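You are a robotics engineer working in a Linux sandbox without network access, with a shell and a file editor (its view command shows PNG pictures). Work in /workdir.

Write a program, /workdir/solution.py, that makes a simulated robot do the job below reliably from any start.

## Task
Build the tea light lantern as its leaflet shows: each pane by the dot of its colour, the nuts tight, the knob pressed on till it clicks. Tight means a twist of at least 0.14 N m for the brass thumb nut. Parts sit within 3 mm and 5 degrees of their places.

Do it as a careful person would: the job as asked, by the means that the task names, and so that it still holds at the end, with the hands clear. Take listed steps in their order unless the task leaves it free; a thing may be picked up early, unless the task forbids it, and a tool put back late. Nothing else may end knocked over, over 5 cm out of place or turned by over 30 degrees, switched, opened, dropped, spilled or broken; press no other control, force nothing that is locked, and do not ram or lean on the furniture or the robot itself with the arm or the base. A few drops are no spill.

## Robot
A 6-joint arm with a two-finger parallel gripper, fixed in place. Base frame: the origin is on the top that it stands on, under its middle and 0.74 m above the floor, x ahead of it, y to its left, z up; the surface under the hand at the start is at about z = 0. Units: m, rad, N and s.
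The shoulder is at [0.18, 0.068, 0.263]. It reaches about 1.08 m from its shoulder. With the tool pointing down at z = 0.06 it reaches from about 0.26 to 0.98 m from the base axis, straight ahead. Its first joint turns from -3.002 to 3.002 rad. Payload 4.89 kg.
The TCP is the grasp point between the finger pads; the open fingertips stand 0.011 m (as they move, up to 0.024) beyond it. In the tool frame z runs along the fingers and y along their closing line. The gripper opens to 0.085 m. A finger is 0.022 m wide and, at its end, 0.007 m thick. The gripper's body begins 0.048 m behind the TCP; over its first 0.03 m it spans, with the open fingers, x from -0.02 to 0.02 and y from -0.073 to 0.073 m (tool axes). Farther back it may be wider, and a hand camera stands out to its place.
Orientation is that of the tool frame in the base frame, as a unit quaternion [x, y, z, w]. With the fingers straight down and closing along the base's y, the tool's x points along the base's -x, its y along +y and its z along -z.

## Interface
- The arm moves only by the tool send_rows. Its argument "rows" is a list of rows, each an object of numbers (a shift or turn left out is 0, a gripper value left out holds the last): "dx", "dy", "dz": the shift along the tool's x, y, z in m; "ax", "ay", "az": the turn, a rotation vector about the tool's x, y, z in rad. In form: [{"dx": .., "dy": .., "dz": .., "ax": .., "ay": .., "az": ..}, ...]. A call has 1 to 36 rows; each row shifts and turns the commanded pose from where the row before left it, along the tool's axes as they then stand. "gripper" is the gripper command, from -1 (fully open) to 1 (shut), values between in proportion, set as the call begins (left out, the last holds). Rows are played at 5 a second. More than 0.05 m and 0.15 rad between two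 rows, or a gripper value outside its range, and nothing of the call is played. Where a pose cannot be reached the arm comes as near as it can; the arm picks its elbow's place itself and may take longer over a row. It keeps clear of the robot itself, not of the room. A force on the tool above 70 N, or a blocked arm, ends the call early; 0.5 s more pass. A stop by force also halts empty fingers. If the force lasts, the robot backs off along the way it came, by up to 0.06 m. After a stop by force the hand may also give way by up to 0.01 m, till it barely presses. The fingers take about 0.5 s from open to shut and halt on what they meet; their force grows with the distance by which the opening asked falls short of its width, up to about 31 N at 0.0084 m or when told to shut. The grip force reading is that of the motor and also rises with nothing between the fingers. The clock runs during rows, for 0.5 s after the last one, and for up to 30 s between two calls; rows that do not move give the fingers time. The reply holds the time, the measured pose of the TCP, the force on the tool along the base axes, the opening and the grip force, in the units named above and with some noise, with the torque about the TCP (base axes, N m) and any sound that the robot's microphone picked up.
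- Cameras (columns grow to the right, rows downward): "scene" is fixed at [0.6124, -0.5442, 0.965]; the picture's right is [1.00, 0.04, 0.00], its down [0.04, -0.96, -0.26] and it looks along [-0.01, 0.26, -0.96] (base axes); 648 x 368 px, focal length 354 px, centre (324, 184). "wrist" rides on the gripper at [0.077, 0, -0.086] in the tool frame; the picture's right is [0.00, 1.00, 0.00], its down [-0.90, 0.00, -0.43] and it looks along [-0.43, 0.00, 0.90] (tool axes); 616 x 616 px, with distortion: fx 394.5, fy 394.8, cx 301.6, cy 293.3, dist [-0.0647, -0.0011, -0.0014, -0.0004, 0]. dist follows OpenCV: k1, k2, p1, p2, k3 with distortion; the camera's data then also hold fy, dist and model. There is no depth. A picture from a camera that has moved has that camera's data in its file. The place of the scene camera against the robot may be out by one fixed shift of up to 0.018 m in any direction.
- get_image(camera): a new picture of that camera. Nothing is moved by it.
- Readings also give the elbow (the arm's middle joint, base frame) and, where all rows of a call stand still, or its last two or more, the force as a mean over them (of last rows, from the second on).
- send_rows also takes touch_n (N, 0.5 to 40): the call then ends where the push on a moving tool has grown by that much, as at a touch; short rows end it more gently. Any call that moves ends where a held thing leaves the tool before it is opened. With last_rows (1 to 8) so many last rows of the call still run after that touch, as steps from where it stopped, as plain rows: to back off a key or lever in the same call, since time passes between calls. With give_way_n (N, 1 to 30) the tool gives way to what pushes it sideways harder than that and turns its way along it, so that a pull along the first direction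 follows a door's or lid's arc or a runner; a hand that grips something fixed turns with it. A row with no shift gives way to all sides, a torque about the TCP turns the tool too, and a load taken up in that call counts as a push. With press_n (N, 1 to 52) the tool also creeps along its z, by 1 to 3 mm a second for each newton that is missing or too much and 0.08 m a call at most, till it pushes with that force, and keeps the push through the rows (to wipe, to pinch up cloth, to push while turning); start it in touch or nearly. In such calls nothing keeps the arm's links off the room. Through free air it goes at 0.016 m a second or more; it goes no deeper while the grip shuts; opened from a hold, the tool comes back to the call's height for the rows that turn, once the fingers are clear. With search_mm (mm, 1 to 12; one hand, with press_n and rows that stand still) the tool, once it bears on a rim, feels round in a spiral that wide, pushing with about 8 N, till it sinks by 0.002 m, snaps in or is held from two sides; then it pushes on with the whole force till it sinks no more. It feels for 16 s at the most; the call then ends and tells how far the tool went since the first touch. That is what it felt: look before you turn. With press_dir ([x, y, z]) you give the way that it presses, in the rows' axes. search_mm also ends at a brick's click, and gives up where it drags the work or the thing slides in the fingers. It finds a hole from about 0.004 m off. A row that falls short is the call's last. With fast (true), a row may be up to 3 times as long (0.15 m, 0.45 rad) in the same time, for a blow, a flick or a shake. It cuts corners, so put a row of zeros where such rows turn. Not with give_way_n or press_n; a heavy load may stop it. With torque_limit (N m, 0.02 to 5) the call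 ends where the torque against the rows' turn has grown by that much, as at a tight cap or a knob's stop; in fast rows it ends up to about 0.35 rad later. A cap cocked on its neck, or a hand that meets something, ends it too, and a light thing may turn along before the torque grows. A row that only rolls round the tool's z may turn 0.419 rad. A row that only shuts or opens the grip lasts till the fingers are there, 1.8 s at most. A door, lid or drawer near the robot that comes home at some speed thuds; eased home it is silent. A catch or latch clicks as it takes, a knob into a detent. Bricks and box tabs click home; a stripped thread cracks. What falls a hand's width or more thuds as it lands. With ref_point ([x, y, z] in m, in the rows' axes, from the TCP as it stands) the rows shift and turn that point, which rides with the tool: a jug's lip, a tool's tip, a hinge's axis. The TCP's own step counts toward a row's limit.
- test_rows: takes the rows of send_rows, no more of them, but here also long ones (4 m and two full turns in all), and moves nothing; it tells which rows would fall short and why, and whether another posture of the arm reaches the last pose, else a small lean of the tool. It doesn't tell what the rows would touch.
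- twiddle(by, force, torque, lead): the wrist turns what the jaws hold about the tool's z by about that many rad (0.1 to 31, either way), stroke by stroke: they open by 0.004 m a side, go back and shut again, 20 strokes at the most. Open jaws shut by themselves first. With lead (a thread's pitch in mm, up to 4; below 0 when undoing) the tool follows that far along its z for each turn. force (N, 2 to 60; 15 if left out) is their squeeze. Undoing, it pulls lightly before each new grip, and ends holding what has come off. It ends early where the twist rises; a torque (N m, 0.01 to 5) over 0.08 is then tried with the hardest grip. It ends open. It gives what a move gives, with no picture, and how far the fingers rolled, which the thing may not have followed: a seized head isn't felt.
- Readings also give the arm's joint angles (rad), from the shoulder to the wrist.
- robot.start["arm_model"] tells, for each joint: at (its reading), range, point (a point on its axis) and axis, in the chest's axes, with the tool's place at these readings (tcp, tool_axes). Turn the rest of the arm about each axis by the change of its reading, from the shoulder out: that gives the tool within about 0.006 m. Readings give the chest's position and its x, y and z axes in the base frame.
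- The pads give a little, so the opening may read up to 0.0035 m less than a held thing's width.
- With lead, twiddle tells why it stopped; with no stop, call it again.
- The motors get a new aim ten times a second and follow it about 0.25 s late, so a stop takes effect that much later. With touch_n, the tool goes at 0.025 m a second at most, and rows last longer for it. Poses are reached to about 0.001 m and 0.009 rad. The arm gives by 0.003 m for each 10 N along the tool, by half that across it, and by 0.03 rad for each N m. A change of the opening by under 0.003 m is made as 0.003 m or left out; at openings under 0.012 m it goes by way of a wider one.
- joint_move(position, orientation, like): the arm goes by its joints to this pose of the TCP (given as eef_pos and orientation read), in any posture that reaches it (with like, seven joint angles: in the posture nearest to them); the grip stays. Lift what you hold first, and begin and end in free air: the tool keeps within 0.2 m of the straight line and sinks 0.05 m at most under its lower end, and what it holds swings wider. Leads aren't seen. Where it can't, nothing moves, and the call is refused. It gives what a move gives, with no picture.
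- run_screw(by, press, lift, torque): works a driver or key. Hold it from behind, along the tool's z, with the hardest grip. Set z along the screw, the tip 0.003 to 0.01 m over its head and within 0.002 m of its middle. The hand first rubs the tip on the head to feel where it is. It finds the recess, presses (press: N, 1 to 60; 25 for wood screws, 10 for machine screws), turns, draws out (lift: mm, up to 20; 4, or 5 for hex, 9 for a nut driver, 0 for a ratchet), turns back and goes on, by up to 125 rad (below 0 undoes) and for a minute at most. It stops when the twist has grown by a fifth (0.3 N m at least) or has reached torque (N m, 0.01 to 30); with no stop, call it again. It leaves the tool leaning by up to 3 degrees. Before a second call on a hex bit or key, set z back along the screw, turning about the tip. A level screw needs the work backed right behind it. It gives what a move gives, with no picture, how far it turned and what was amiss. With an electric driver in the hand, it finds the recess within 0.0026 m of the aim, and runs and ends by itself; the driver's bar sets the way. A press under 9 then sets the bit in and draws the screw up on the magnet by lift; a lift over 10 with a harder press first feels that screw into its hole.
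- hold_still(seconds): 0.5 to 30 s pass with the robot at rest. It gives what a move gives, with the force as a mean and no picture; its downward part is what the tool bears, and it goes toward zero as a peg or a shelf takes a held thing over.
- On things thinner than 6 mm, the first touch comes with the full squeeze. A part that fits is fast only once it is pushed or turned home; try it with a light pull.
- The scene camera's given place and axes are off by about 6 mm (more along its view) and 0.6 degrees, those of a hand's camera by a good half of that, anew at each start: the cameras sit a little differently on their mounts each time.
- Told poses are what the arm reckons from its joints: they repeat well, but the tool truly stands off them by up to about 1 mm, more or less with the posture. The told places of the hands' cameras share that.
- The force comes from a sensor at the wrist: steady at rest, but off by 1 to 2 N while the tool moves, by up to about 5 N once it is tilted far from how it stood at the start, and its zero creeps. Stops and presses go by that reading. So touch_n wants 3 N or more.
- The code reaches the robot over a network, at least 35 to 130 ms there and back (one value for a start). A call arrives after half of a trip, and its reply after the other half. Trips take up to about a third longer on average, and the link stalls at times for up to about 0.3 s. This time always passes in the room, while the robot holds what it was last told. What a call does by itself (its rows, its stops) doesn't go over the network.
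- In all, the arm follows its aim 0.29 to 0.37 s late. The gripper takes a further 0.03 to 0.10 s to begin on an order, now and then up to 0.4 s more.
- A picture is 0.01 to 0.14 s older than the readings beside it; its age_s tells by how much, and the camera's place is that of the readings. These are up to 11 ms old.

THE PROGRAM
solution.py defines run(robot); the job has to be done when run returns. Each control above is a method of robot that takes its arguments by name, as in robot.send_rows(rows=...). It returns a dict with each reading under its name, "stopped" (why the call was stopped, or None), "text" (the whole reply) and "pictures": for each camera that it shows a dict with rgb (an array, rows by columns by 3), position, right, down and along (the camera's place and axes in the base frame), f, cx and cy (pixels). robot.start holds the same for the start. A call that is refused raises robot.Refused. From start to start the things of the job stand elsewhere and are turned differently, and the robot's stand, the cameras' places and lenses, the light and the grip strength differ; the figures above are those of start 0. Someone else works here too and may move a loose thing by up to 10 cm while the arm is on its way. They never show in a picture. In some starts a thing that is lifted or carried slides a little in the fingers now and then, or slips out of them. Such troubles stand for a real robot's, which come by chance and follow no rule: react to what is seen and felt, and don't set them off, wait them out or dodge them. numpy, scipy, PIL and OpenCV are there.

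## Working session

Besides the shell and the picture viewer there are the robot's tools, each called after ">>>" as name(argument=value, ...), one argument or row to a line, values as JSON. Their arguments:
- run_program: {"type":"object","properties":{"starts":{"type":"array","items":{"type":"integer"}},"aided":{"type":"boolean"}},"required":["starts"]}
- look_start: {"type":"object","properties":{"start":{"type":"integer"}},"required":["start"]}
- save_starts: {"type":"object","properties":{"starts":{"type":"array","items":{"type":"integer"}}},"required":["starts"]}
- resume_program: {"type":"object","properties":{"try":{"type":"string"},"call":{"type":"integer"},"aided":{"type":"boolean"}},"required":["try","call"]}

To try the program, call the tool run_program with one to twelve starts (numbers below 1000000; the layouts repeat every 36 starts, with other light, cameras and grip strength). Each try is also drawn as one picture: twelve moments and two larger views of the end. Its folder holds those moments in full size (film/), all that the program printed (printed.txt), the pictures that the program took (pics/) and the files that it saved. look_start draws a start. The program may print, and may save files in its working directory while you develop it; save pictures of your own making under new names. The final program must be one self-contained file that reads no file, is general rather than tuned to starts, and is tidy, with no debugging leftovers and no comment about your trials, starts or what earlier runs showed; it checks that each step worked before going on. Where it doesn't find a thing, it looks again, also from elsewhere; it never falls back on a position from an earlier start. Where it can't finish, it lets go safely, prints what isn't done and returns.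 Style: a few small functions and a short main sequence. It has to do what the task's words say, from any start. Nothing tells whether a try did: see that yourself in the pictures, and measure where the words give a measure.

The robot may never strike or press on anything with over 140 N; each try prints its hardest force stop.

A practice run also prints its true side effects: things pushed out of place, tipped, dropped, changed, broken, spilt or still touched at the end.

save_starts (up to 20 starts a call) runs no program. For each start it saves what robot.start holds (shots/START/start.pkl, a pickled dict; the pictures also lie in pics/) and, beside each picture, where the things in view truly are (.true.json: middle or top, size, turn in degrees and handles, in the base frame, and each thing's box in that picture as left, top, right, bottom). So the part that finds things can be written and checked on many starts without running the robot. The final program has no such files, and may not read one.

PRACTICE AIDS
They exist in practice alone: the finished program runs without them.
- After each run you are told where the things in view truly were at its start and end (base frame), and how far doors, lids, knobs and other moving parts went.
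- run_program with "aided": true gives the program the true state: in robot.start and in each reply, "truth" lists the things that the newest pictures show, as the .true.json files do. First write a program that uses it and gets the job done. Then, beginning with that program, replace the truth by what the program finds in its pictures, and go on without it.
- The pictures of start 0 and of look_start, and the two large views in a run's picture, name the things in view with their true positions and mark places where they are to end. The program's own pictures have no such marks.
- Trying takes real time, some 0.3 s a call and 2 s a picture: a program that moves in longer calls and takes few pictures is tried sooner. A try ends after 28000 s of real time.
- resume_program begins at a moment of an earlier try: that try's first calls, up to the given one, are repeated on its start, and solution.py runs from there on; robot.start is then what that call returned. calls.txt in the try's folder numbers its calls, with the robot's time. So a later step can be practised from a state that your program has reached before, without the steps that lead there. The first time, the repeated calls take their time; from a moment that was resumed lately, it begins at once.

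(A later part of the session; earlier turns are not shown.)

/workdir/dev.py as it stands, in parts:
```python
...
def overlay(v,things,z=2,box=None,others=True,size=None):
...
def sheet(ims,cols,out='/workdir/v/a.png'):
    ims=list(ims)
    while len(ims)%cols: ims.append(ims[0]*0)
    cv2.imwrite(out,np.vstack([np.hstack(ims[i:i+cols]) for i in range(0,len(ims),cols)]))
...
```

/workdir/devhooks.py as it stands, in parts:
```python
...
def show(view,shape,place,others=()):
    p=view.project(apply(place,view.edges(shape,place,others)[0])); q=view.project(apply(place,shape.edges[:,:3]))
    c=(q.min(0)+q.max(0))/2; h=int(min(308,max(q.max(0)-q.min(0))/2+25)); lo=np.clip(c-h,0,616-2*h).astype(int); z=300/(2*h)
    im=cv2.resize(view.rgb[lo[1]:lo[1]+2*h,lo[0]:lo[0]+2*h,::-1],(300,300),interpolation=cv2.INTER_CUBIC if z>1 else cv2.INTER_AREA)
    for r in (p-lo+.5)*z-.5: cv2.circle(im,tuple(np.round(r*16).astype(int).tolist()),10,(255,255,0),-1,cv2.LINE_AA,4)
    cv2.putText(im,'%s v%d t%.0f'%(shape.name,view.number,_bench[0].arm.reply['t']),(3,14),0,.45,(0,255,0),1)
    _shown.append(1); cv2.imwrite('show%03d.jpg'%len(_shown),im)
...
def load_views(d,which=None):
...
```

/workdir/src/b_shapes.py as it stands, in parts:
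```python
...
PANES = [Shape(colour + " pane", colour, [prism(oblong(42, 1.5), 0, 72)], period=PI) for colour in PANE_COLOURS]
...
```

```bash
cd /workdir; ls runs | grep 020; for d in runs/020*; do echo "== $d"; grep -E "TROUBLE|SLID|SLIP|squared|touch down" $d/log.txt | cut -c1-130 | head -24; grep CHECK $d/log.txt | tail -1; tail -3 $d/printed.txt; done
```

```text
020_start1
020_start11
020_start15
020_start2
020_start22
020_start3
020_start33
020_start4
020_start5
020_start6
020_start7
020_start8
== runs/020_start1
 689 TROUBLE the nut has gone from its place
 722 touch down nut [493.7 -460.3 0.00]
 780 CHECKPOINT 16 real 1044.94 cpu 63.15 MB 343
== runs/020_start11
 142 TROUBLE the fingers did not close on the tea light
 397 TROUBLE the yellow pane has gone from its place
 470 touch down green pane [528.0 -334.4 0.00]
 484   squared up [2.15 0.00 0.00] 0.03 1
 730 SLIP nut at [-59.9 8.06 142.6] 17.00 16.80 0.10
 730 TROUBLE the nut slipped out of the fingers
 844 touch down nut [594.8 -262.1 0.00]
1010 CHECKPOINT 18 real 1716.09 cpu 107.49 MB 409
The lantern is built.
== runs/020_start15
 368 touch down red pane [711.4 -139.6 0.00]
 382   squared up [1.14 -0.00 0.00] 0.03 1
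 475 touch down green pane [711.4 -139.6 0.00]
 490   squared up [0.03 0.00 0.00] 0.03 1
 770 TROUBLE the fingers met something beside the nut
 797 TROUBLE the fingers met something beside the nut
 756 CHECKPOINT 15 real 1021.88 cpu 54.56 MB 342
== runs/020_start2
  91 TROUBLE the holder is out of reach
 188 TROUBLE the holder is out of reach
 286 TROUBLE the holder is out of reach
 384 TROUBLE the holder is out of reach
 566 TROUBLE the holder is out of reach
 830 TROUBLE the holder is out of reach
1068 TROUBLE the holder is out of reach
  91 CHECKPOINT 1 real 106.04 cpu 11.29 MB 329
Not done: the holder is out of reach.
== runs/020_start22
 110 touch down holder [282.2 -283.5 0.00]
 659 touch down nut [560.0 -460.5 0.00]
 978 CHECKPOINT 18 real 1609.71 cpu 104.18 MB 343
The lantern is built.
== runs/020_start3
 140 touch down tea light [391.9 -268.4 0.00]
 432 TROUBLE the yellow pane has gone from its place
 545 TROUBLE the green pane would not go into its place
 549 touch down green pane [458.7 -386.8 0.00]
 561   squared up [1.03 0.00 0.00] 0.03 1
 749 touch down nut [514.5 -104.7 0.00]
 894 SLIP nut at [-55.0 -34.0 142.9] 17.00 16.70 0.00
 894 TROUBLE the nut slipped out of the fingers
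 972 TROUBLE the nut has gone from its place
1130 CHECKPOINT 18 real 1798.34 cpu 114.05 MB 391
The lantern is built.
== runs/020_start33
 159 TROUBLE the tea light has gone from its place
 180 TROUBLE the tea light has gone from its place
 208 TROUBLE the tea light has gone from its place
 229 TROUBLE the tea light has gone from its place
 472 touch down red pane [641.4 -280.3 0.00]
 486   squared up [-2.53 -0.00 0.00] 0.03 1
 493 TROUBLE the red pane met something over the lantern
 496 touch down red pane [447.1 -471.8 0.00]
 510   squared up [-10.2 -0.00 0.00] 0.03 1
 569 touch down yellow pane [641.4 -280.5 0.00]
 589   squared up [0.57 0.00 0.00] 0.03 1
 648 touch down green pane [641.3 -280.6 0.00]
 668   squared up [-1.45 0.00 0.00] 0.03 1
 704 TROUBLE the blue pane has gone from its place
 741 touch down blue pane [641.5 -280.3 0.00]
 758   squared up [-3.19 -0.00 0.00] 0.03 1
1054 touch down nut [664.3 -290.4 0.00]
1141 SLIP cowl at [-127.8 -187.2 143.4] 23.00 23.10 0.00
1141 TROUBLE the cowl slipped out of the fingers
1268 TROUBLE the cowl would not go into its place
1272 touch down cowl [566.0 -319.5 0.00]
1407 TROUBLE the cowl would not go into its place
1411 touch down cowl [565.9 -319.7 0.00]
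1537 TROUBLE the cowl would not go into its place
1115 CHECKPOINT 16 real 1668.49 cpu 114.87 MB 446
Not done: the cowl would not go into its place.
== runs/020_start4
  58 TROUBLE the coaster has gone from its place
 127 touch down holder [305.4 -363.8 0.00]
 520 TROUBLE the green pane would not go into its place
 525 touch down green pane [406.1 -291.8 0.00]
 538   squared up [0.33 -0.00 -0.00] 0.03 1
 566 TROUBLE the green pane would not go into its place
 570 touch down green pane [406.1 -291.7 0.00]
 583   squared up [0.51 0.00 0.00] 0.03 1
 678 SLIP frame at [102.9 -208.5 120.0] 26.00 24.40 0.10
 678 TROUBLE the frame slipped out of the fingers
 753 TROUBLE the base was not found
 763 touch down frame [372.6 -145.5 0.00]
 780 TROUBLE the frame has gone from its place
 856 TROUBLE the base was not found
 866 touch down frame [372.6 -145.5 0.00]
 882 TROUBLE the frame has gone from its place
 656 CHECKPOINT 11 real 877.22 cpu 53.13 MB 375
== runs/020_start5
 373 SLIP red pane at [-10.2 24.4 126.4] 0.00 0.00 18.50
 373 TROUBLE the red pane slipped out of the fingers
 428 TROUBLE the yellow pane has gone from its place
 514 TROUBLE the green pane has gone from its place
 748 touch down nut [75.7 -670.7 0.00]
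1044 CHECKPOINT 18 real 1730.81 cpu 107.09 MB 422
The lantern is built.
== runs/020_start6
 144 TROUBLE the tea light has gone from its place
 164 TROUBLE the tea light has gone from its place
 393 touch down red pane [475.8 -547.1 0.00]
 406   squared up [0.53 0.00 0.00] 0.03 1
 436 TROUBLE the yellow pane has gone from its place
 428 CHECKPOINT 8 real 403.66 cpu 32.85 MB 436
== runs/020_start7
 331 touch down red pane [558.6 -462.1 0.00]
 344   squared up [-0.61 -0.00 -0.00] 0.03 1
 371 TROUBLE the yellow pane has gone from its place
 423 TROUBLE the green pane has gone from its place
 453 touch down green pane [558.5 -462.2 0.00]
 467   squared up [-2.91 -0.00 0.00] 0.03 1
 498 TROUBLE the blue pane has gone from its place
 534 touch down blue pane [558.5 -462.3 0.00]
 549   squared up [-0.25 0.00 -0.00] 0.03 1
 956 CHECKPOINT 18 real 1620.18 cpu 100.91 MB 401
The lantern is built.
== runs/020_start8
 107 SLIP holder at [-0.49 0.22 23.9] 39.00 39.60 0.10
 107 TROUBLE the holder slipped out of the fingers
 351   SLID
 646 touch down nut [523.4 -385.5 0.00]
 726   SLID
1020 CHECKPOINT 18 real 1693.95 cpu 102.26 MB 372
The lantern is built.
```

```bash
cd /workdir; for k in 11 3 4 33 5; do echo "== $k"; grep -B5 -A14 SLIP runs/020_start$k/log.txt | grep -v -E "miss|lower" | cut -c1-175 | head -22; done
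```

```text
== 11
 712   see nut [0.10 -0.17 0.00] [0.00 0.00 0.00] 0.51 1.00
 723   see nut [-0.25 0.01 0.00] [0.00 0.00 0.00] 0.42 1.00
 725   closed 22 17.00 21.50 21.10
 725   hold moved [0.34 -0.24 -0.04] [-0.07 0.04 -0.00] 0.29
 730     stop [694.7 -579.5 171.3] gap 16.80 stopped in row 5: the held thing left the tool; the commanded pose is now the measured one heard: thud
 730 SLIP nut at [-59.9 8.06 142.6] 17.00 16.80 0.10
 730 TROUBLE the nut slipped out of the fingers
 730 topped in row 5: the held thing left the tool; the commanded pose is now the measured one
 740 spot nut [542.2 -510.8] 0 0.44 True
 740 grasp nut [542.2 -510.8 29.0] cost 0.04 rank 0 posture [-1.01 0.04 222.4] lean 0.00 way 3
 747   see nut [-1.91 2.81 0.00] [0.00 0.00 0.00] 0.38 1.00
 755   see nut [0.57 -1.60 0.00] [0.00 0.00 0.00] 0.36 1.00
 757   closed 22 17.00 23.80 34.50
 757   hold moved [-0.03 0.10 0.00] [0.03 -0.05 -0.00] 0.31
 760   seat [-48.0 48.0 111.0] -30.02
 763     v114 truth-est (tool axes) [-2.26 -0.72 -1.18] tilt 69
 763   hold [-0.01 -0.04 -0.06] [0.00 -0.06 -0.00] 0.74 gap 23.80
 763   lantern [-0.02 -0.45 0.00] -0.18 0.48
 767     v115 truth-est (tool axes) [-2.15 -0.58 -0.75] tilt 69
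 767   hold [0.00 -0.03 -0.08] [-0.00 0.01 0.00] 0.71 gap 23.80
== 3
 878   see nut [0.86 -0.56 0.00] [0.00 0.00 0.00] 0.48 1.00
 886   see nut [0.22 0.16 0.00] [0.00 0.00 0.00] 0.45 1.00
 888   closed 22 17.00 21.70 17.80
 888   hold moved [0.13 -0.19 0.01] [-0.38 0.00 -0.00] 0.40
 894     stop [560.9 -418.4 171.8] gap 16.70 stopped in row 6: the held thing left the tool; the commanded pose is now the measured one heard: thud
 894 SLIP nut at [-55.0 -34.0 142.9] 17.00 16.70 0.00
 894 TROUBLE the nut slipped out of the fingers
 894 topped in row 6: the held thing left the tool; the commanded pose is now the measured one
 904 spot nut [635.8 -385.2] 0 0.56 True
 904 grasp nut [697.8 -236.1 29.0] cost 1.40 rank 0 posture [-0.55 1.28 245.1] lean 0.00 way 3
 912   see nut [1.47 0.10 0.00] [0.00 0.00 0.00] 0.50 1.00
 920   see nut [-0.21 -0.13 0.00] [0.00 0.00 0.00] 0.45 1.00
 922   closed 22 17.00 21.30 17.20
 922   hold moved [0.02 -0.06 0.00] [0.06 0.23 -0.00] 0.37
 924   seat [-48.0 48.0 111.0] 15.12
 928   hold [0.48 -0.01 0.06] [0.00 -0.02 0.00] 0.56 gap 21.30
 928   lantern [-0.61 0.18 0.00] -0.11 0.48
 933   hold [-0.54 -0.04 0.50] [-0.01 -2.11 0.00] 0.54 gap 21.30
 933   lantern [0.09 -0.02 0.00] 0.02 0.43
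== 4
 671   see frame [0.52 1.14 0.00] [0.00 0.00 0.05] 0.46 0.62
 673   closed 31 26.00 29.90 21.70
 673   hold moved [0.03 -0.82 -0.08] [0.00 -0.10 0.29] 0.41
 675   seat [0.00 0.00 95.0] 0.00
 678     stop [537.8 -229.2 156.7] gap 24.40 stopped in row 10: the held thing left the tool; the commanded pose is now the measured on 
 678 SLIP frame at [102.9 -208.5 120.0] 26.00 24.40 0.10
 678 TROUBLE the frame slipped out of the fingers
 678 opped in row 10: the held thing left the tool; the commanded pose is now the measured one
 686   see nut [-0.31 -0.23 0.00] [0.00 0.00 0.00] 0.64 1.00
 686 spot frame [506.3 -131.1] 59 0.54 True
 686 grasp frame [467.1 -107.4 36.8] cost 0.20 rank 0 posture [-0.58 1.53 512.4] lean 0.00 way 3
 694   see frame [-0.68 -2.63 0.00] [0.00 0.00 -1.91] 0.42 1.00
 703   see frame [-0.63 -0.14 -0.00] [0.00 0.00 -1.23] 0.37 0.75
 705   closed 31 26.00 26.50 0.10
 705   hold moved [0.91 0.11 -0.24] [-0.29 0.00 1.07] 0.30
 707   seat [0.00 0.00 95.0] 90.00
 712   hold [0.37 -0.12 2.74] [0.16 -2.57 0.11] 0.19 gap 26.50
 712   lantern [-0.03 0.11 0.00] 0.09 0.24
 715 base [942.4 135.7] 0.17
 715 base [597.4 -240.2] 0.22
== 33
1133   see cowl [0.47 0.14 0.00] [0.00 0.00 0.00] 0.53 1.00
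1135   closed 28 23.00 27.90 18.40
1135   hold moved [-0.10 0.23 -0.00] [0.04 -0.00 -0.00] 0.49
1137   seat [0.00 0.00 98.0] -89.89
1141     stop [675.9 -410.8 192.0] gap 23.10 stopped in row 9: the held thing left the tool; the commanded pose is now the measured one heard: thud
1141 SLIP cowl at [-127.8 -187.2 143.4] 23.00 23.10 0.00
1141 TROUBLE the cowl slipped out of the fingers
1141 topped in row 9: the held thing left the tool; the commanded pose is now the measured one
1150 spot cowl [708.8 -354.8] 0 0.67 True
1150 grasp cowl [708.8 -354.8 48.0] cost 0.01 rank 0 posture [-0.68 0.10 184.2] lean 0.00 way 3
1157   see cowl [0.19 -0.46 0.00] [0.00 0.00 0.00] 0.60 1.00
1166   see cowl [0.30 -0.10 0.00] [0.00 0.00 0.00] 0.54 1.00
1168   closed 28 23.00 27.50 18.10
1168   hold moved [-0.14 -0.46 0.00] [-0.04 0.04 -0.00] 0.49
1170   seat [0.00 0.00 98.0] -44.93
1175     v148 truth-est (tool axes) [0.11 0.53 0.18] tilt 0
1175   hold [-0.06 0.00 -0.02] [0.00 -0.10 0.00] 0.90 gap 27.50
1175   lantern [-0.50 0.35 0.00] 0.27 0.43
1180     v149 truth-est (tool axes) [0.26 1.29 0.20] tilt 0
1180   hold [-0.02 0.00 -0.05] [0.02 -0.04 -0.00] 0.91 gap 27.50
== 5
 359   see red pane [0.07 2.66 -0.01] [3.19 0.00 0.33] 0.48 0.94
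 369   closed 3 0.00 2.90 18.20
 369   hold moved [0.00 -0.41 -0.00] [-0.01 -0.00 0.20] 0.49
 371   seat [0.00 48.0 20.5] -0.00
 373     stop [271.8 -819.2 206.5] gap 0.00 stopped in row 4: the held thing left the tool; the commanded pose is now the measured one 
 373 SLIP red pane at [-10.2 24.4 126.4] 0.00 0.00 18.50
 373 TROUBLE the red pane slipped out of the fingers
 373 topped in row 4: the held thing left the tool; the commanded pose is now the measured one
 382   see yellow pane [-3.05 -7.46 0.03] [-5.41 -0.00 0.04] 0.57 1.00
 382   see green pane [0.02 -0.18 0.05] [1.08 0.00 -0.13] 0.68 1.00
 382   see blue pane [-0.09 -2.03 0.00] [-2.72 -0.04 1.13] 0.69 1.00
 382   see nut [1.48 0.36 0.00] [0.00 0.00 0.00] 0.61 1.00
 382   see nut [1.47 0.27 0.00] [0.00 0.00 0.00] 0.65 1.00
 382 spot red pane [286.4 -844.9] 79 0.61 True
 382 grasp red pane [288.7 -845.4 80.0] cost 4.00 rank 0 posture [-1.45 0.31 40.7] lean 1.81 way 3
 388   see red pane [-1.36 -0.07 0.01] [0.35 0.00 0.22] 0.50 0.72
 398   closed 3 0.00 2.90 18.10
 398   hold moved [0.00 0.79 0.00] [-0.25 -0.00 -0.02] 0.48
 400   seat [0.00 48.0 20.5] -0.00
 403     v63 truth-est (tool axes) [2.40 0.56 0.06] tilt 0
```

```bash
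cd /workdir; sed -n '/SLIP/,$p' runs/020_start3/log.txt | grep -v -E "miss" | cut -c1-175 | sed -n '18,62p'; python - <<'E'
from dev import *
vs=load_views('runs/020_start3')
sel=[v for v in vs if 880<v.meta['t']<1060]
print([(v.number,round(v.meta['t'])) for v in sel])
ims=[]
for v in sel[:20]:
    im=cv2.resize(v.rgb[:,:,::-1],(380,380)); cv2.putText(im,'%d t%.0f'%(v.number,v.meta['t']),(3,14),0,.5,(0,255,0),1); ims.append(im)
sheet(ims,5)
E
```

```text
 939   lower 105.00 False foot [-47.8 48.5 111.3] [0.10 -0.50 0.70]
 946   twiddle 0.99 111.07 None 
 951   left True [-2.40 0.11 0.00] 0.49 True
 951 CHECKPOINT 15 real 1597.06 cpu 102.39 MB 391
 951 grasp nut [635.8 -385.2 29.0] cost 1.28 rank 0 posture [-0.78 -2.09 232.3] lean 0.00 way 3
 962   see nut [-0.57 -0.74 0.00] [0.00 0.00 0.00] 0.39 1.00
 972   see nut [0.89 -0.64 0.00] [0.00 0.00 0.00] 0.33 1.00
 972 TROUBLE the nut has gone from its place
 985   see knob [0.12 0.33 0.00] [0.00 0.00 0.00] 0.50 1.00
 985 spot nut [635.9 -384.0] 0 0.57 True
 985 grasp nut [635.9 -384.0 29.0] cost 1.30 rank 0 posture [-0.78 -2.09 232.9] lean 0.00 way 3
 992   see nut [0.70 -1.33 0.00] [0.00 0.00 0.00] 0.38 1.00
1002   see nut [-0.33 -1.44 0.00] [0.00 0.00 0.00] 0.33 1.00
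1003   closed 22 17.00 23.90 17.70
1003   hold moved [-0.10 0.15 -0.00] [-0.04 -0.16 -0.00] 0.30
1005   seat [48.0 -48.0 111.0] -164.85
1011     v135 truth-est (tool axes) [-2.48 -0.75 -0.88] tilt 70
1011   hold [0.55 -0.03 -0.32] [0.03 2.19 -0.01] 0.72 gap 23.90
1011   lantern [0.43 -0.31 0.00] -0.64 0.38
1015     v136 truth-est (tool axes) [-2.47 -1.27 -1.28] tilt 70
1015   hold [-0.01 0.05 -0.10] [-0.01 0.02 -0.00] 0.59 gap 23.90
1015   lantern [-0.16 1.77 0.00] -0.01 0.43
1019   lower 112.00 True foot [48.2 -47.2 112.0] [0.00 -0.10 -0.20]
1019   lower 117.00 True foot [48.2 -47.2 112.0] [0.00 -0.10 -0.20]
1021     stop [628.5 -271.5 139.0] gap 23.60 stopped in row 6: the force on the tool changed by as much as was asked; the commanded pos 
1021   lower 105.00 False foot [48.7 -46.5 109.6] [0.00 0.20 1.10]
1028   twiddle 0.99 109.41 None heard: thud
1032   left True [1.05 -1.70 0.00] 0.13 False
1032 CHECKPOINT 16 real 1678.39 cpu 107.75 MB 391
1032 grasp cowl [613.5 -126.7 48.0] cost 1.12 rank 0 posture [-0.46 -0.73 359.4] lean 0.00 way 3
1041   see cowl [0.18 0.04 0.00] [0.00 0.00 0.00] 0.59 1.00
1051   see cowl [0.01 -0.24 0.00] [0.00 0.00 0.00] 0.52 1.00
1053   closed 28 23.00 28.10 17.30
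1053   hold moved [-0.08 0.41 -0.00] [-0.10 -0.03 0.00] 0.49
1055   seat [0.00 0.00 98.0] -104.88
1059     v141 truth-est (tool axes) [-0.20 0.20 0.26] tilt 0
1059   hold [-0.05 0.01 -0.04] [-0.03 -0.08 -0.01] 0.90 gap 28.10
1059   lantern [-0.93 -0.35 0.00] 0.16 0.41
1063     v142 truth-est (tool axes) [-0.68 0.34 -0.07] tilt 0
1063   hold [0.05 0.01 -0.07] [-0.03 0.03 -0.02] 0.89 gap 28.10
1063   lantern [0.09 0.08 0.00] -0.08 0.41
1068   lower 101 True foot [-0.04 0.11 101.3] [0.50 -0.10 0.00]
1068   lower 104.00 True foot [-0.04 0.11 101.3] [0.50 -0.10 0.00]
1070     stop [560.2 -271.5 146.4] gap 28.10 stopped in row 8: the force on the tool changed by as much as was asked; the commanded pos 
1070   lower 92.00 False foot [-0.09 -0.19 98.5] [0.20 -0.20 1.00]
[(118, 886), (119, 888), (120, 900), (121, 904), (122, 912), (123, 920), (124, 922), (125, 928), (126, 933), (127, 951), (128, 962), (129, 972), (130, 982), (131, 985), (132, 992), (133, 1002), (134, 1003), (135, 1011), (136, 1015), (137, 1032), (138, 1041), (139, 1051), (140, 1053), (141, 1059)]
```

View /workdir/v/a.png

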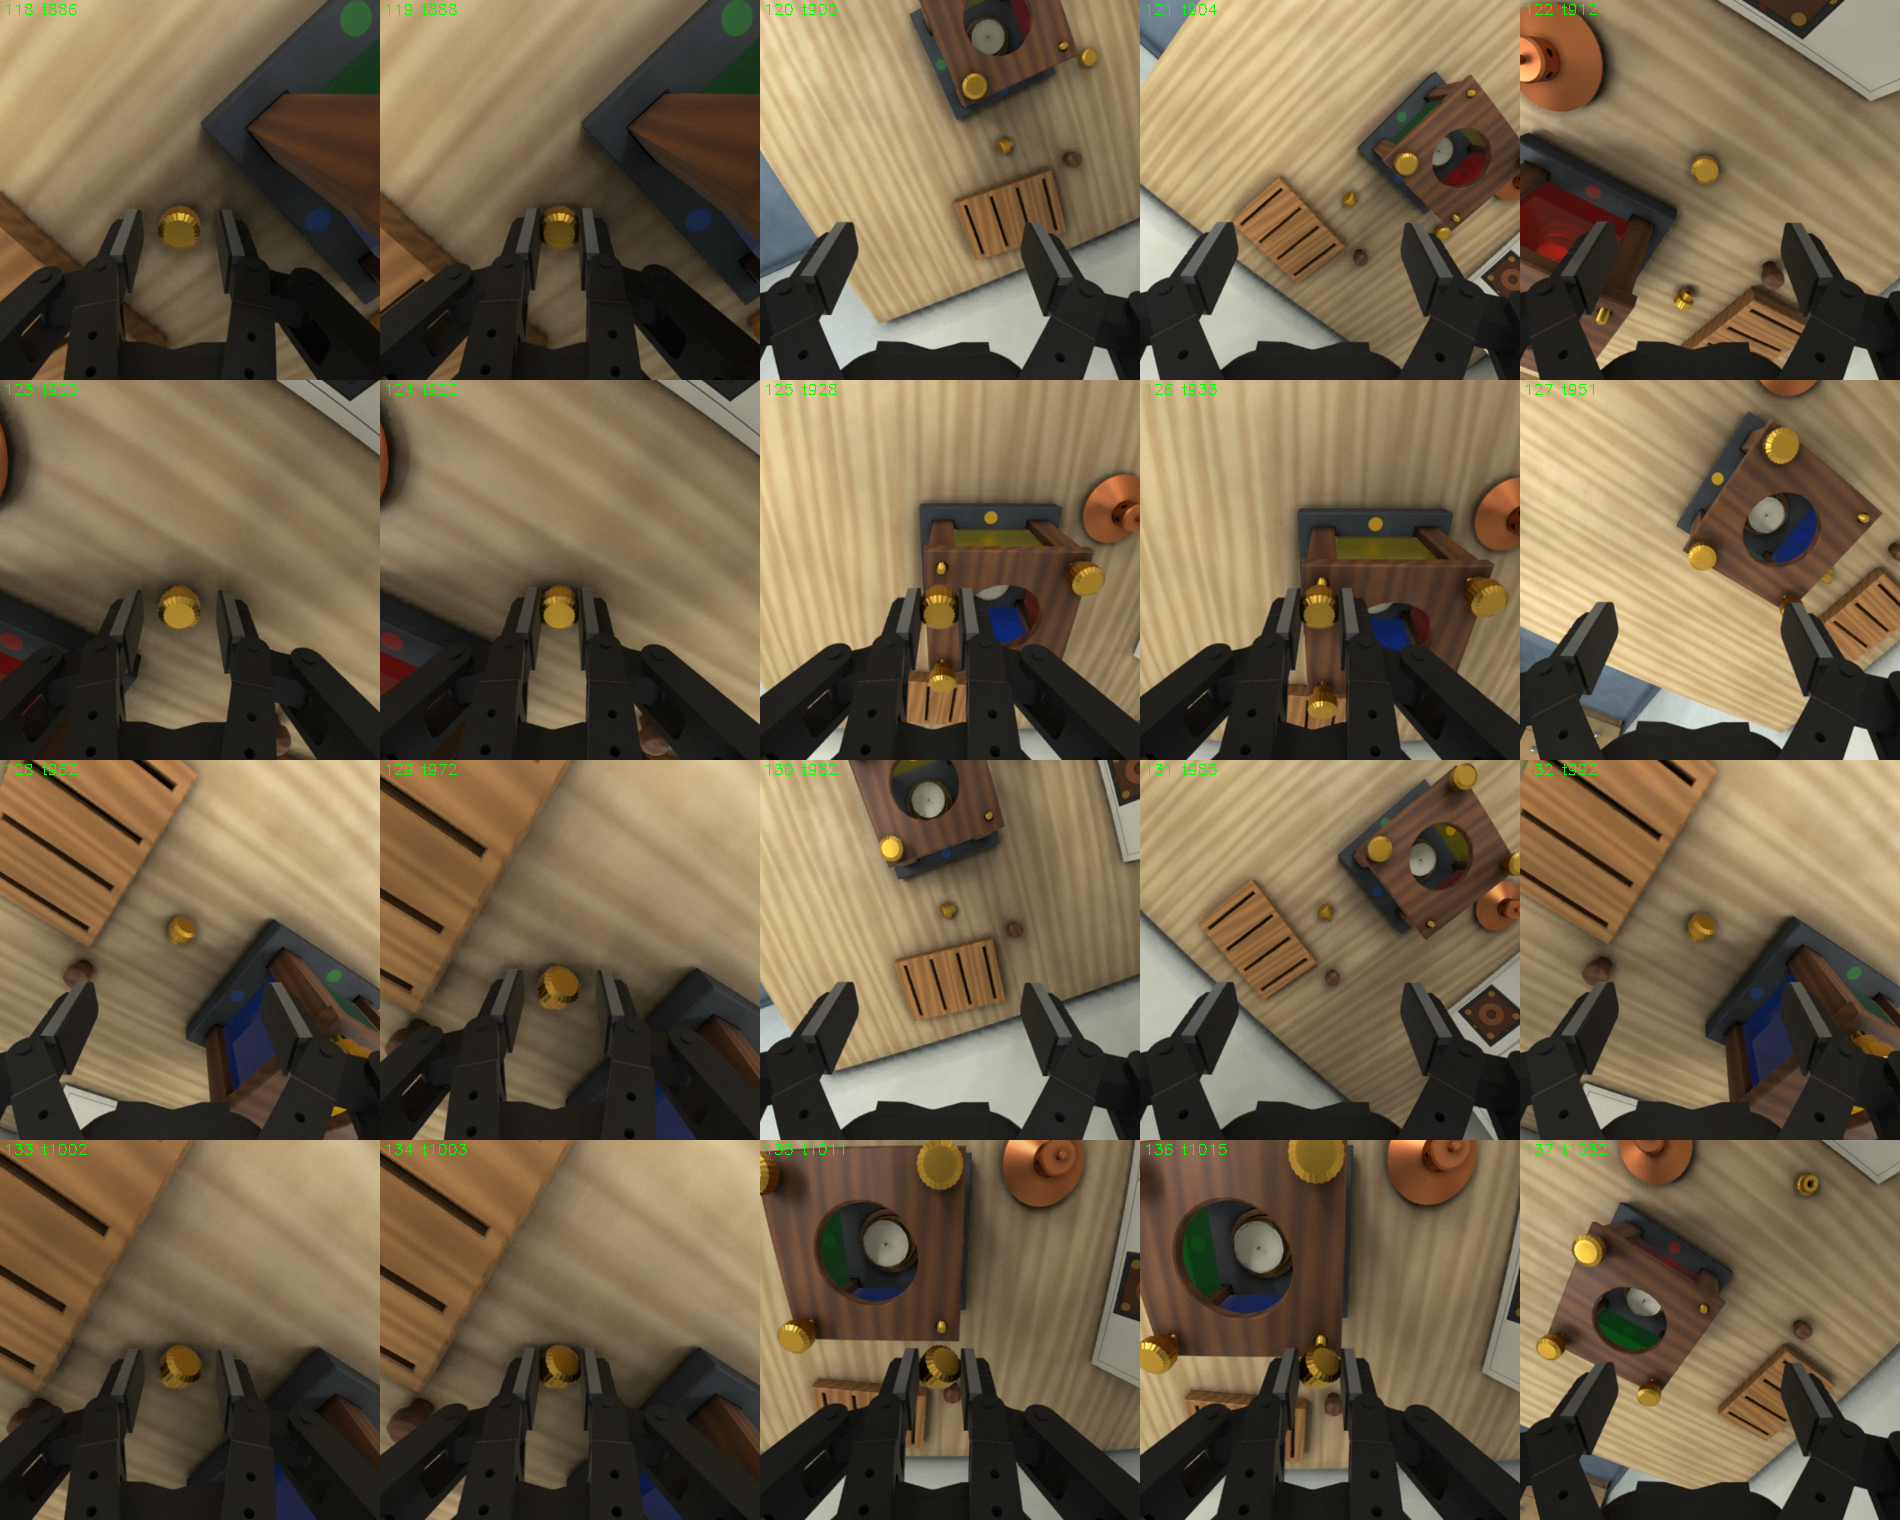

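```bash
cd /workdir; grep -h -B1 -E "TROUBLE the (yellow|green|blue|red) pane has gone|TROUBLE the tea light has gone|did not close" runs/020*/log.txt | grep -v -E "^--|TROUBLE" | cut -c1-150; echo; sed -n '/CHECKPOINT 7/,/CHECKPOINT 8/p' runs/020_start33/log.txt | grep -v miss | cut -c1-130; grep -A3 "squared up" runs/020*/log.txt | grep -E "squared|truth" | cut -c10-120
```

```text
 141   closed 38 36.00 42.20 3.10
 397   see yellow pane [-1.67 -10.8 0.17] [0.69 -0.00 0.44] 0.22 1.00
 432   see yellow pane [-0.30 -8.95 0.15] [-0.77 0.02 1.31] 0.27 0.50
 159   see tea light [1.10 -1.20 0.00] [0.00 0.00 0.00] 0.47 0.38
 180   see tea light [0.75 -0.12 0.00] [0.00 0.00 0.00] 0.51 0.00
 208   see tea light [1.20 -0.08 0.00] [0.00 0.00 0.00] 0.44 0.00
 229   see tea light [1.20 -0.25 0.00] [0.00 0.00 0.00] 0.50 0.00
 704   see blue pane [-0.22 -10.3 -0.69] [1.21 0.07 -0.59] 0.30 0.78
 428   see yellow pane [3.37 -3.69 -0.00] [0.36 0.00 1.19] 0.20 0.59
 514   see green pane [7.40 4.57 0.00] [0.43 0.00 0.03] 0.20 0.00
 144   see tea light [0.34 -0.06 0.00] [0.00 0.00 0.00] 0.52 0.31
 164   see tea light [0.28 -0.28 0.00] [0.00 0.00 0.00] 0.52 0.38
 436   see yellow pane [0.77 -11.4 -0.33] [-0.02 -0.04 1.94] 0.19 0.97
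 371   see yellow pane [1.70 -10.5 -0.39] [0.74 0.00 0.14] 0.26 0.75
 423   see green pane [6.47 2.05 -0.11] [-0.40 0.12 2.56] 0.11 0.00
 498   see blue pane [0.42 -11.7 0.00] [0.02 -0.00 -4.40] 0.16 0.81

 449 CHECKPOINT 7 real 388.29 cpu 39.25 MB 437
 449 grasp red pane [980.6 -454.6 77.9] cost 17.45 rank 0 posture [-0.56 0.12 11.0] lean 36.01 way 3
 456   see red pane [0.15 2.45 0.00] [2.31 -0.00 -0.29] 0.65 0.78
 465   closed 3 0.00 2.90 18.90
 465   hold moved [-0.00 -0.10 0.00] [0.02 0.00 -0.04] 0.49
 472 touch down red pane [641.4 -280.3 0.00]
 475   lower 6.00 True foot [188.6 89.2 6.47] [-1.60 0.60 -0.90]
 478     stop [615.7 -269.1 71.9] gap 2.90 stopped in row 11: the force on the tool changed by as much as was asked; the commanded
 478   lower -12.00 False foot [188.7 88.4 -0.88] [-1.30 0.40 0.10]
 486     v76 truth-est (tool axes) [-0.32 1.08 13.0] tilt 0
 486   squared up [-2.53 -0.00 0.00] 0.03 1
 486   seat [-48.0 0.00 20.5] -90.00
 490     v77 truth-est (tool axes) [-3.28 1.04 18.7] tilt 0
 490   lantern [-0.25 0.34 0.00] -0.11 0.61
 493     stop [603.2 -530.2 187.6] gap 2.90 stopped in row 8: the force on the tool changed by as much as was asked; the commanded
 493 TROUBLE the red pane met something over the lantern
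 496 touch down red pane [447.1 -471.8 0.00]
 504     stop [448.4 -473.7 102.0] gap 2.90 stopped in row 4: the force on the tool changed by as much as was asked; the commanded
 504   lower 6.00 False foot [-74.7 162.4 27.3] [-0.20 0.40 0.50]
 510     v78 truth-est (tool axes) [16.6 0.71 -5.83] tilt 90
 510   squared up [-10.2 -0.00 0.00] 0.03 1
 510   seat [-48.0 0.00 20.5] -90.00
 513     v79 truth-est (tool axes) [5.74 0.37 -6.19] tilt 90
 513   lantern [0.16 -0.19 0.00] 0.05 0.57
 518     v80 truth-est (tool axes) [6.53 0.77 -6.18] tilt 90
 518   lantern [-0.14 -0.15 0.00] 0.01 0.59
 522   lower 91 True foot [-48.2 0.70 90.7] [0.10 0.20 -0.10]
 527   lower 26.50 True foot [-48.3 1.09 25.8] [0.20 0.20 -0.40]
 530     stop [609.6 -534.2 95.3] gap 2.90 stopped in row 11: the force on the tool changed by as much as was asked; the commanded
 530   lower 14.50 False foot [-48.2 0.55 20.6] [0.30 -0.20 -0.10]
 535   left True [-0.58 -0.33 0.00] 0.68 True
 535 CHECKPOINT 8 real 698.43 cpu 58.11 MB 446
start11/log.txt: 484   squared up [2.15 0.00 0.00] 0.03 1
start11/log.txt- 488     v79 truth-est (tool axes) [-0.51 -0.09 0.34] tilt 0
start15/log.txt: 382   squared up [1.14 -0.00 0.00] 0.03 1
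start15/log.txt- 385     v59 truth-est (tool axes) [-0.12 -0.12 0.04] tilt 0
start15/log.txt: 490   squared up [0.03 0.00 0.00] 0.03 1
start15/log.txt- 493     v72 truth-est (tool axes) [0.47 -0.46 -0.61] tilt 0
start3/log.txt: 561   squared up [1.03 0.00 0.00] 0.03 1
start3/log.txt- 564     v87 truth-est (tool axes) [-0.03 -0.10 -0.68] tilt 0
start33/log.txt: 486   squared up [-2.53 -0.00 0.00] 0.03 1
start33/log.txt- 490     v77 truth-est (tool axes) [-3.28 1.04 18.7] tilt 0
start33/log.txt: 510   squared up [-10.2 -0.00 0.00] 0.03 1
start33/log.txt- 513     v79 truth-est (tool axes) [5.74 0.37 -6.19] tilt 90
start33/log.txt: 589   squared up [0.57 0.00 0.00] 0.03 1
start33/log.txt- 594     v86 truth-est (tool axes) [1.15 0.30 0.58] tilt 0
start33/log.txt: 668   squared up [-1.45 0.00 0.00] 0.03 1
start33/log.txt- 673     v93 truth-est (tool axes) [-0.12 0.97 0.63] tilt 0
start33/log.txt: 758   squared up [-3.19 -0.00 0.00] 0.03 1
start33/log.txt- 763     v104 truth-est (tool axes) [0.73 0.64 0.17] tilt 0
start4/log.txt: 538   squared up [0.33 -0.00 -0.00] 0.03 1
start4/log.txt- 543     v80 truth-est (tool axes) [-0.63 0.28 3.10] tilt 0
start4/log.txt: 583   squared up [0.51 0.00 0.00] 0.03 1
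start4/log.txt- 588     v83 truth-est (tool axes) [-0.02 -0.37 -0.44] tilt 0
start6/log.txt: 406   squared up [0.53 0.00 0.00] 0.03 1
start6/log.txt- 410     v69 truth-est (tool axes) [0.53 0.56 -0.76] tilt 0
start7/log.txt: 344   squared up [-0.61 -0.00 -0.00] 0.03 1
start7/log.txt- 346     v59 truth-est (tool axes) [0.30 -0.18 -0.40] tilt 0
start7/log.txt: 467   squared up [-2.91 -0.00 0.00] 0.03 1
start7/log.txt- 470     v80 truth-est (tool axes) [-0.02 -0.18 0.24] tilt 0
start7/log.txt: 549   squared up [-0.25 0.00 -0.00] 0.03 1
start7/log.txt- 553     v91 truth-est (tool axes) [0.77 0.41 -0.25] tilt 0
```

```bash
cd /workdir; cat > tr.py <<'E'
import sys,glob,pickle,numpy as np
d,name=sys.argv[1:3]; last=None
for f in sorted(glob.glob(d+'/view*.pkl')):
    m=pickle.load(open(f,'rb')); tr=m['truth']
    if not tr: continue
    c=[t for t in (tr['things'] if isinstance(tr,dict) else tr) if name in t['name']]
    now=[(np.round(np.array(t['centre'])*1000).astype(int).tolist(),t['yaw'],t['tilt']) for t in c]
    if now and now!=last: print(f[-7:-4],round(m['t']),m['held'],round(m['gap']),now); last=now
E
for k in 7 11 5; do echo == $k; python tr.py runs/020_start$k rack | head -8; done; sed -n '/CHECKPOINT 7/,/CHECKPOINT 8/p' runs/020_start11/log.txt | head -8 | cut -c1-150;  sed -n '/CHECKPOINT 11/,/CHECKPOINT 13/p' runs/020_start33/log.txt | grep -v -E "miss|stop" | cut -c1-130
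```

```text
== 7
== 11
== 5
 350 CHECKPOINT 7 real 336.73 cpu 28.52 MB 360
 350 grasp red pane [915.0 -514.4 78.4] cost 8.41 rank 0 posture [-0.68 -0.01 13.9] lean 24.04 way 3
 356   see red pane [-0.40 0.26 -0.02] [0.62 -0.03 0.68] 0.44 0.84
 367   closed 3 0.00 2.60 30.30
 367   hold moved [-0.00 0.12 0.00] [-0.13 -0.00 0.11] 0.51
 369   seat [-48.0 0.00 20.5] 90.00
 372     v62 truth-est (tool axes) [-0.14 0.39 -0.47] tilt 0
 372   lantern [0.05 -0.48 0.00] -0.15 0.60
 787 CHECKPOINT 11 real 941.33 cpu 63.28 MB 446
 787 grasp frame [679.3 -65.2 36.8] cost 0.88 rank 0 posture [-0.32 0.43 303.6] lean 0.00 way 3
 794   see frame [0.35 -0.07 0.00] [0.00 0.00 -0.02] 0.63 1.00
 805   see frame [-0.09 -0.06 0.00] [0.00 0.00 0.06] 0.48 0.75
 807   closed 31 26.00 29.70 17.60
 807   hold moved [0.16 -0.56 0.14] [-0.00 -0.18 -0.30] 0.42
 809   seat [0.00 0.00 95.0] 0.00
 814     v110 truth-est (tool axes) [0.05 0.19 0.31] tilt 0
 814   hold [0.02 -0.03 -0.02] [-0.04 0.07 -0.01] 0.80 gap 29.70
 814   lantern [-0.06 0.60 0.00] 0.14 0.39
 818     v111 truth-est (tool axes) [0.10 0.67 -0.36] tilt 0
 818   hold [0.02 -0.01 -0.00] [-0.04 0.05 0.01] 0.82 gap 29.70
 818   lantern [0.08 -0.14 0.00] -0.02 0.42
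 826   lower 108 True foot [-0.20 0.02 107.7] [0.30 0.60 -0.60]
 827   lower 101.00 True foot [-0.53 -0.26 102.9] [0.20 0.80 2.50]
 831   lower 89.00 False foot [-0.05 -0.10 94.8] [-0.10 0.70 1.40]
 835   left True [-0.58 -0.33 0.00] 0.48 True
 835 CHECKPOINT 12 real 988.42 cpu 65.40 MB 446
 835 grasp nut [818.7 -328.9 29.0] cost 0.01 rank 0 posture [-0.57 -0.05 96.0] lean 0.00 way 3
 842   see nut [0.25 -0.39 0.00] [0.00 0.00 0.00] 0.47 1.00
 854   see nut [0.24 -0.20 0.00] [0.00 0.00 0.00] 0.42 1.00
 856   closed 22 17.00 22.00 18.80
 856   hold moved [0.08 -0.38 0.00] [-0.17 0.10 -0.00] 0.37
 858   seat [48.0 48.0 111.0] -60.09
 862     v116 truth-est (tool axes) [1.23 0.57 -0.15] tilt 0
 862   hold [-0.32 0.03 -0.02] [-0.02 -1.22 0.01] 0.64 gap 22.00
 862   lantern [-0.08 -0.61 0.00] -0.12 0.39
 866     v117 truth-est (tool axes) [0.79 0.63 0.16] tilt 0
 866   hold [-0.33 0.02 -0.05] [0.01 -1.23 0.00] 0.65 gap 22.00
 866   lantern [-0.17 -0.40 0.00] -0.21 0.39
 872   lower 112.00 True foot [47.4 47.9 111.0] [0.10 0.80 -0.50]
 872   lower 117.00 True foot [47.4 47.9 111.0] [0.10 0.80 -0.50]
 875   lower 105.00 False foot [47.8 48.2 109.7] [0.30 0.70 0.40]
 881   twiddle 0.99 109.61 None 
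 886   left True [-0.67 -2.00 0.00] 0.49 True
 886 CHECKPOINT 13 real 1050.09 cpu 68.07 MB 446
```

```bash
cd /workdir; for k in 7 11 5 3; do echo == $k; python tr.py runs/020_start$k "blue pane" | head -7; done; grep -E "grasp .* pane|see .* pane|closed 3 " runs/020_start7/log.txt | head -8 | cut -c1-130; sed -n '/CHECKPOINT 7/,/CHECKPOINT 8/p' runs/020_start7/log.txt | grep stop | head -3 | cut -c1-200
```

```text
== 7
001 3 None 85 [([940, -495, 42], -43.0, 3)]
057 325 None 3 [([947, -487, 42], -44.0, 6)]
068 393 None 3 [([950, -486, 42], -44.0, 6)]
078 447 None 3 [([960, -474, 42], -45.0, 6)]
089 527 None 3 [([961, -473, 42], -45.0, 0)]
090 549 blue pane 3 [([557, -462, 66], -40.0, 0)]
091 553 blue pane 3 [([637, -320, 169], 37.0, 0)]
== 11
001 3 None 85 [([904, -563, 42], -37.0, 3)]
061 367 None 3 [([910, -555, 42], -38.0, 6)]
071 421 None 3 [([913, -553, 42], -39.0, 0)]
077 464 None 3 [([912, -553, 42], -40.0, 4)]
084 534 None 3 [([912, -554, 42], -40.0, 0)]
085 541 blue pane 3 [([665, -362, 168], 45.0, 0)]
086 546 blue pane 3 [([665, -362, 139], 45.0, 0)]
== 5
001 4 None 85 [([242, -835, 42], -101.0, 3)]
062 398 None 3 [([252, -837, 42], -101.0, 6)]
078 473 None 3 [([254, -838, 42], -101.0, 0)]
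088 545 None 3 [([255, -838, 42], -101.0, 6)]
094 603 None 3 [([249, -837, 42], -101.0, 0)]
095 610 blue pane 3 [([216, -516, 168], -2.0, 0)]
096 614 blue pane 3 [([215, -515, 139], -2.0, 0)]
== 3
001 2 None 85 [([660, -498, 42], -54.0, 3)]
061 401 None 3 [([669, -492, 42], -53.0, 6)]
077 472 None 3 [([669, -492, 42], -53.0, 0)]
083 519 None 3 [([670, -495, 42], -51.0, 5)]
092 609 None 3 [([672, -493, 42], -51.0, 0)]
093 616 blue pane 3 [([595, -306, 167], 44.0, 0)]
094 620 blue pane 3 [([595, -306, 139], 44.0, 0)]
 306 grasp red pane [954.7 -446.9 78.3] cost 16.70 rank 0 posture [-0.58 0.16 25.6] lean 30.04 way 3
 314   see red pane [1.59 -0.17 -0.03] [0.52 0.00 -0.62] 0.48 0.69
 325   closed 3 0.00 2.90 20.50
 365 grasp yellow pane [900.3 -510.2 78.4] cost 9.20 rank 0 posture [-0.68 0.13 27.3] lean 24.06 way 3
 371   see yellow pane [1.70 -10.5 -0.39] [0.74 0.00 0.14] 0.26 0.75
 378   see blue pane [1.00 -8.30 -0.47] [2.76 -0.05 1.41] 0.42 0.75
 378 grasp yellow pane [907.5 -500.3 78.4] cost 8.57 rank 0 posture [-0.66 0.07 25.9] lean 24.01 way 3
 384   see yellow pane [-0.29 -1.02 0.00] [-0.65 0.04 -1.77] 0.41 0.62
 337     stop [539.3 -445.7 72.3] gap 2.90 stopped in row 11: the force on the tool changed by as much as was asked; the commanded po 
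 361     stop [629.6 -385.6 95.4] gap 2.90 stopped in row 11: the force on the tool changed by as much as was asked; the commanded po 
```

```bash
cd /workdir; sed -n '/CHECKPOINT 7/,/CHECKPOINT 8/p' runs/020_start3/log.txt | head -5 | cut -c1-150; python - <<'E'
from dev import *
ims=[]
for d,ks in (('runs/020_start3',[59,60,61]),('runs/020_start7',[55,56,57])):
  for v in load_views(d,ks):
    print(v.number,v.meta['t'],v.tool[:3,3],[(t['name'][:5],np.round(np.array(t['centre'])*1000).tolist(),t['tilt']) for t in (v.meta['truth'] if isinstance(v.meta['truth'],list) else v.meta['truth']['things']) if 'pane' in t['name']])
    ims.append(overlay(v,[t for t in v.things if t.shape in PANES],z=1))
sheet(ims,3)
E
```

```text
 382 CHECKPOINT 7 real 370.47 cpu 28.49 MB 327
 382 grasp red pane [693.6 -471.9 80.0] cost 2.71 rank 0 posture [-0.82 0.11 132.7] lean 1.54 way 3
 390   see red pane [-0.80 -2.03 -0.05] [0.26 0.00 0.19] 0.44 0.75
 401   closed 3 0.00 2.70 21.30
 401   hold moved [-0.00 0.24 -0.00] [0.01 -0.00 0.14] 0.51
59 388.8 [ 731.26 -443.23  176.02] [('red p', [695.0, -472.0, 42.0], 3), ('yello', [627.0, -522.0, 42.0], 3), ('green', [727.0, -449.0, 42.0], 3), ('blue ', [660.0, -498.0, 42.0], 3)]
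60 390.2 [ 658.83 -498.07  173.77] [('red p', [695.0, -472.0, 42.0], 3), ('yello', [627.0, -522.0, 42.0], 3), ('green', [727.0, -449.0, 42.0], 3), ('blue ', [660.0, -498.0, 42.0], 3)]
61 401.0 [ 697.59 -470.42   80.12] [('red p', [698.0, -470.0, 42.0], 0), ('yello', [637.0, -516.0, 42.0], 6), ('green', [728.0, -448.0, 42.0], 6), ('blue ', [669.0, -492.0, 42.0], 6)]
55 312.3 [ 979.48 -410.03  170.99] [('red p', [970.0, -463.0, 42.0], 3), ('yello', [913.0, -524.0, 42.0], 3), ('green', [998.0, -434.0, 42.0], 3), ('blue ', [940.0, -495.0, 42.0], 3)]
56 313.7 [ 917.44 -476.97  169.38] [('red p', [970.0, -463.0, 42.0], 3), ('yello', [913.0, -524.0, 42.0], 3), ('green', [998.0, -434.0, 42.0], 3), ('blue ', [940.0, -495.0, 42.0], 3)]
57 324.9 [ 955.05 -444.28   78.36] [('red p', [973.0, -461.0, 42.0], 0), ('yello', [918.0, -515.0, 42.0], 6), ('green', [999.0, -435.0, 42.0], 6), ('blue ', [947.0, -487.0, 42.0], 6)]
```

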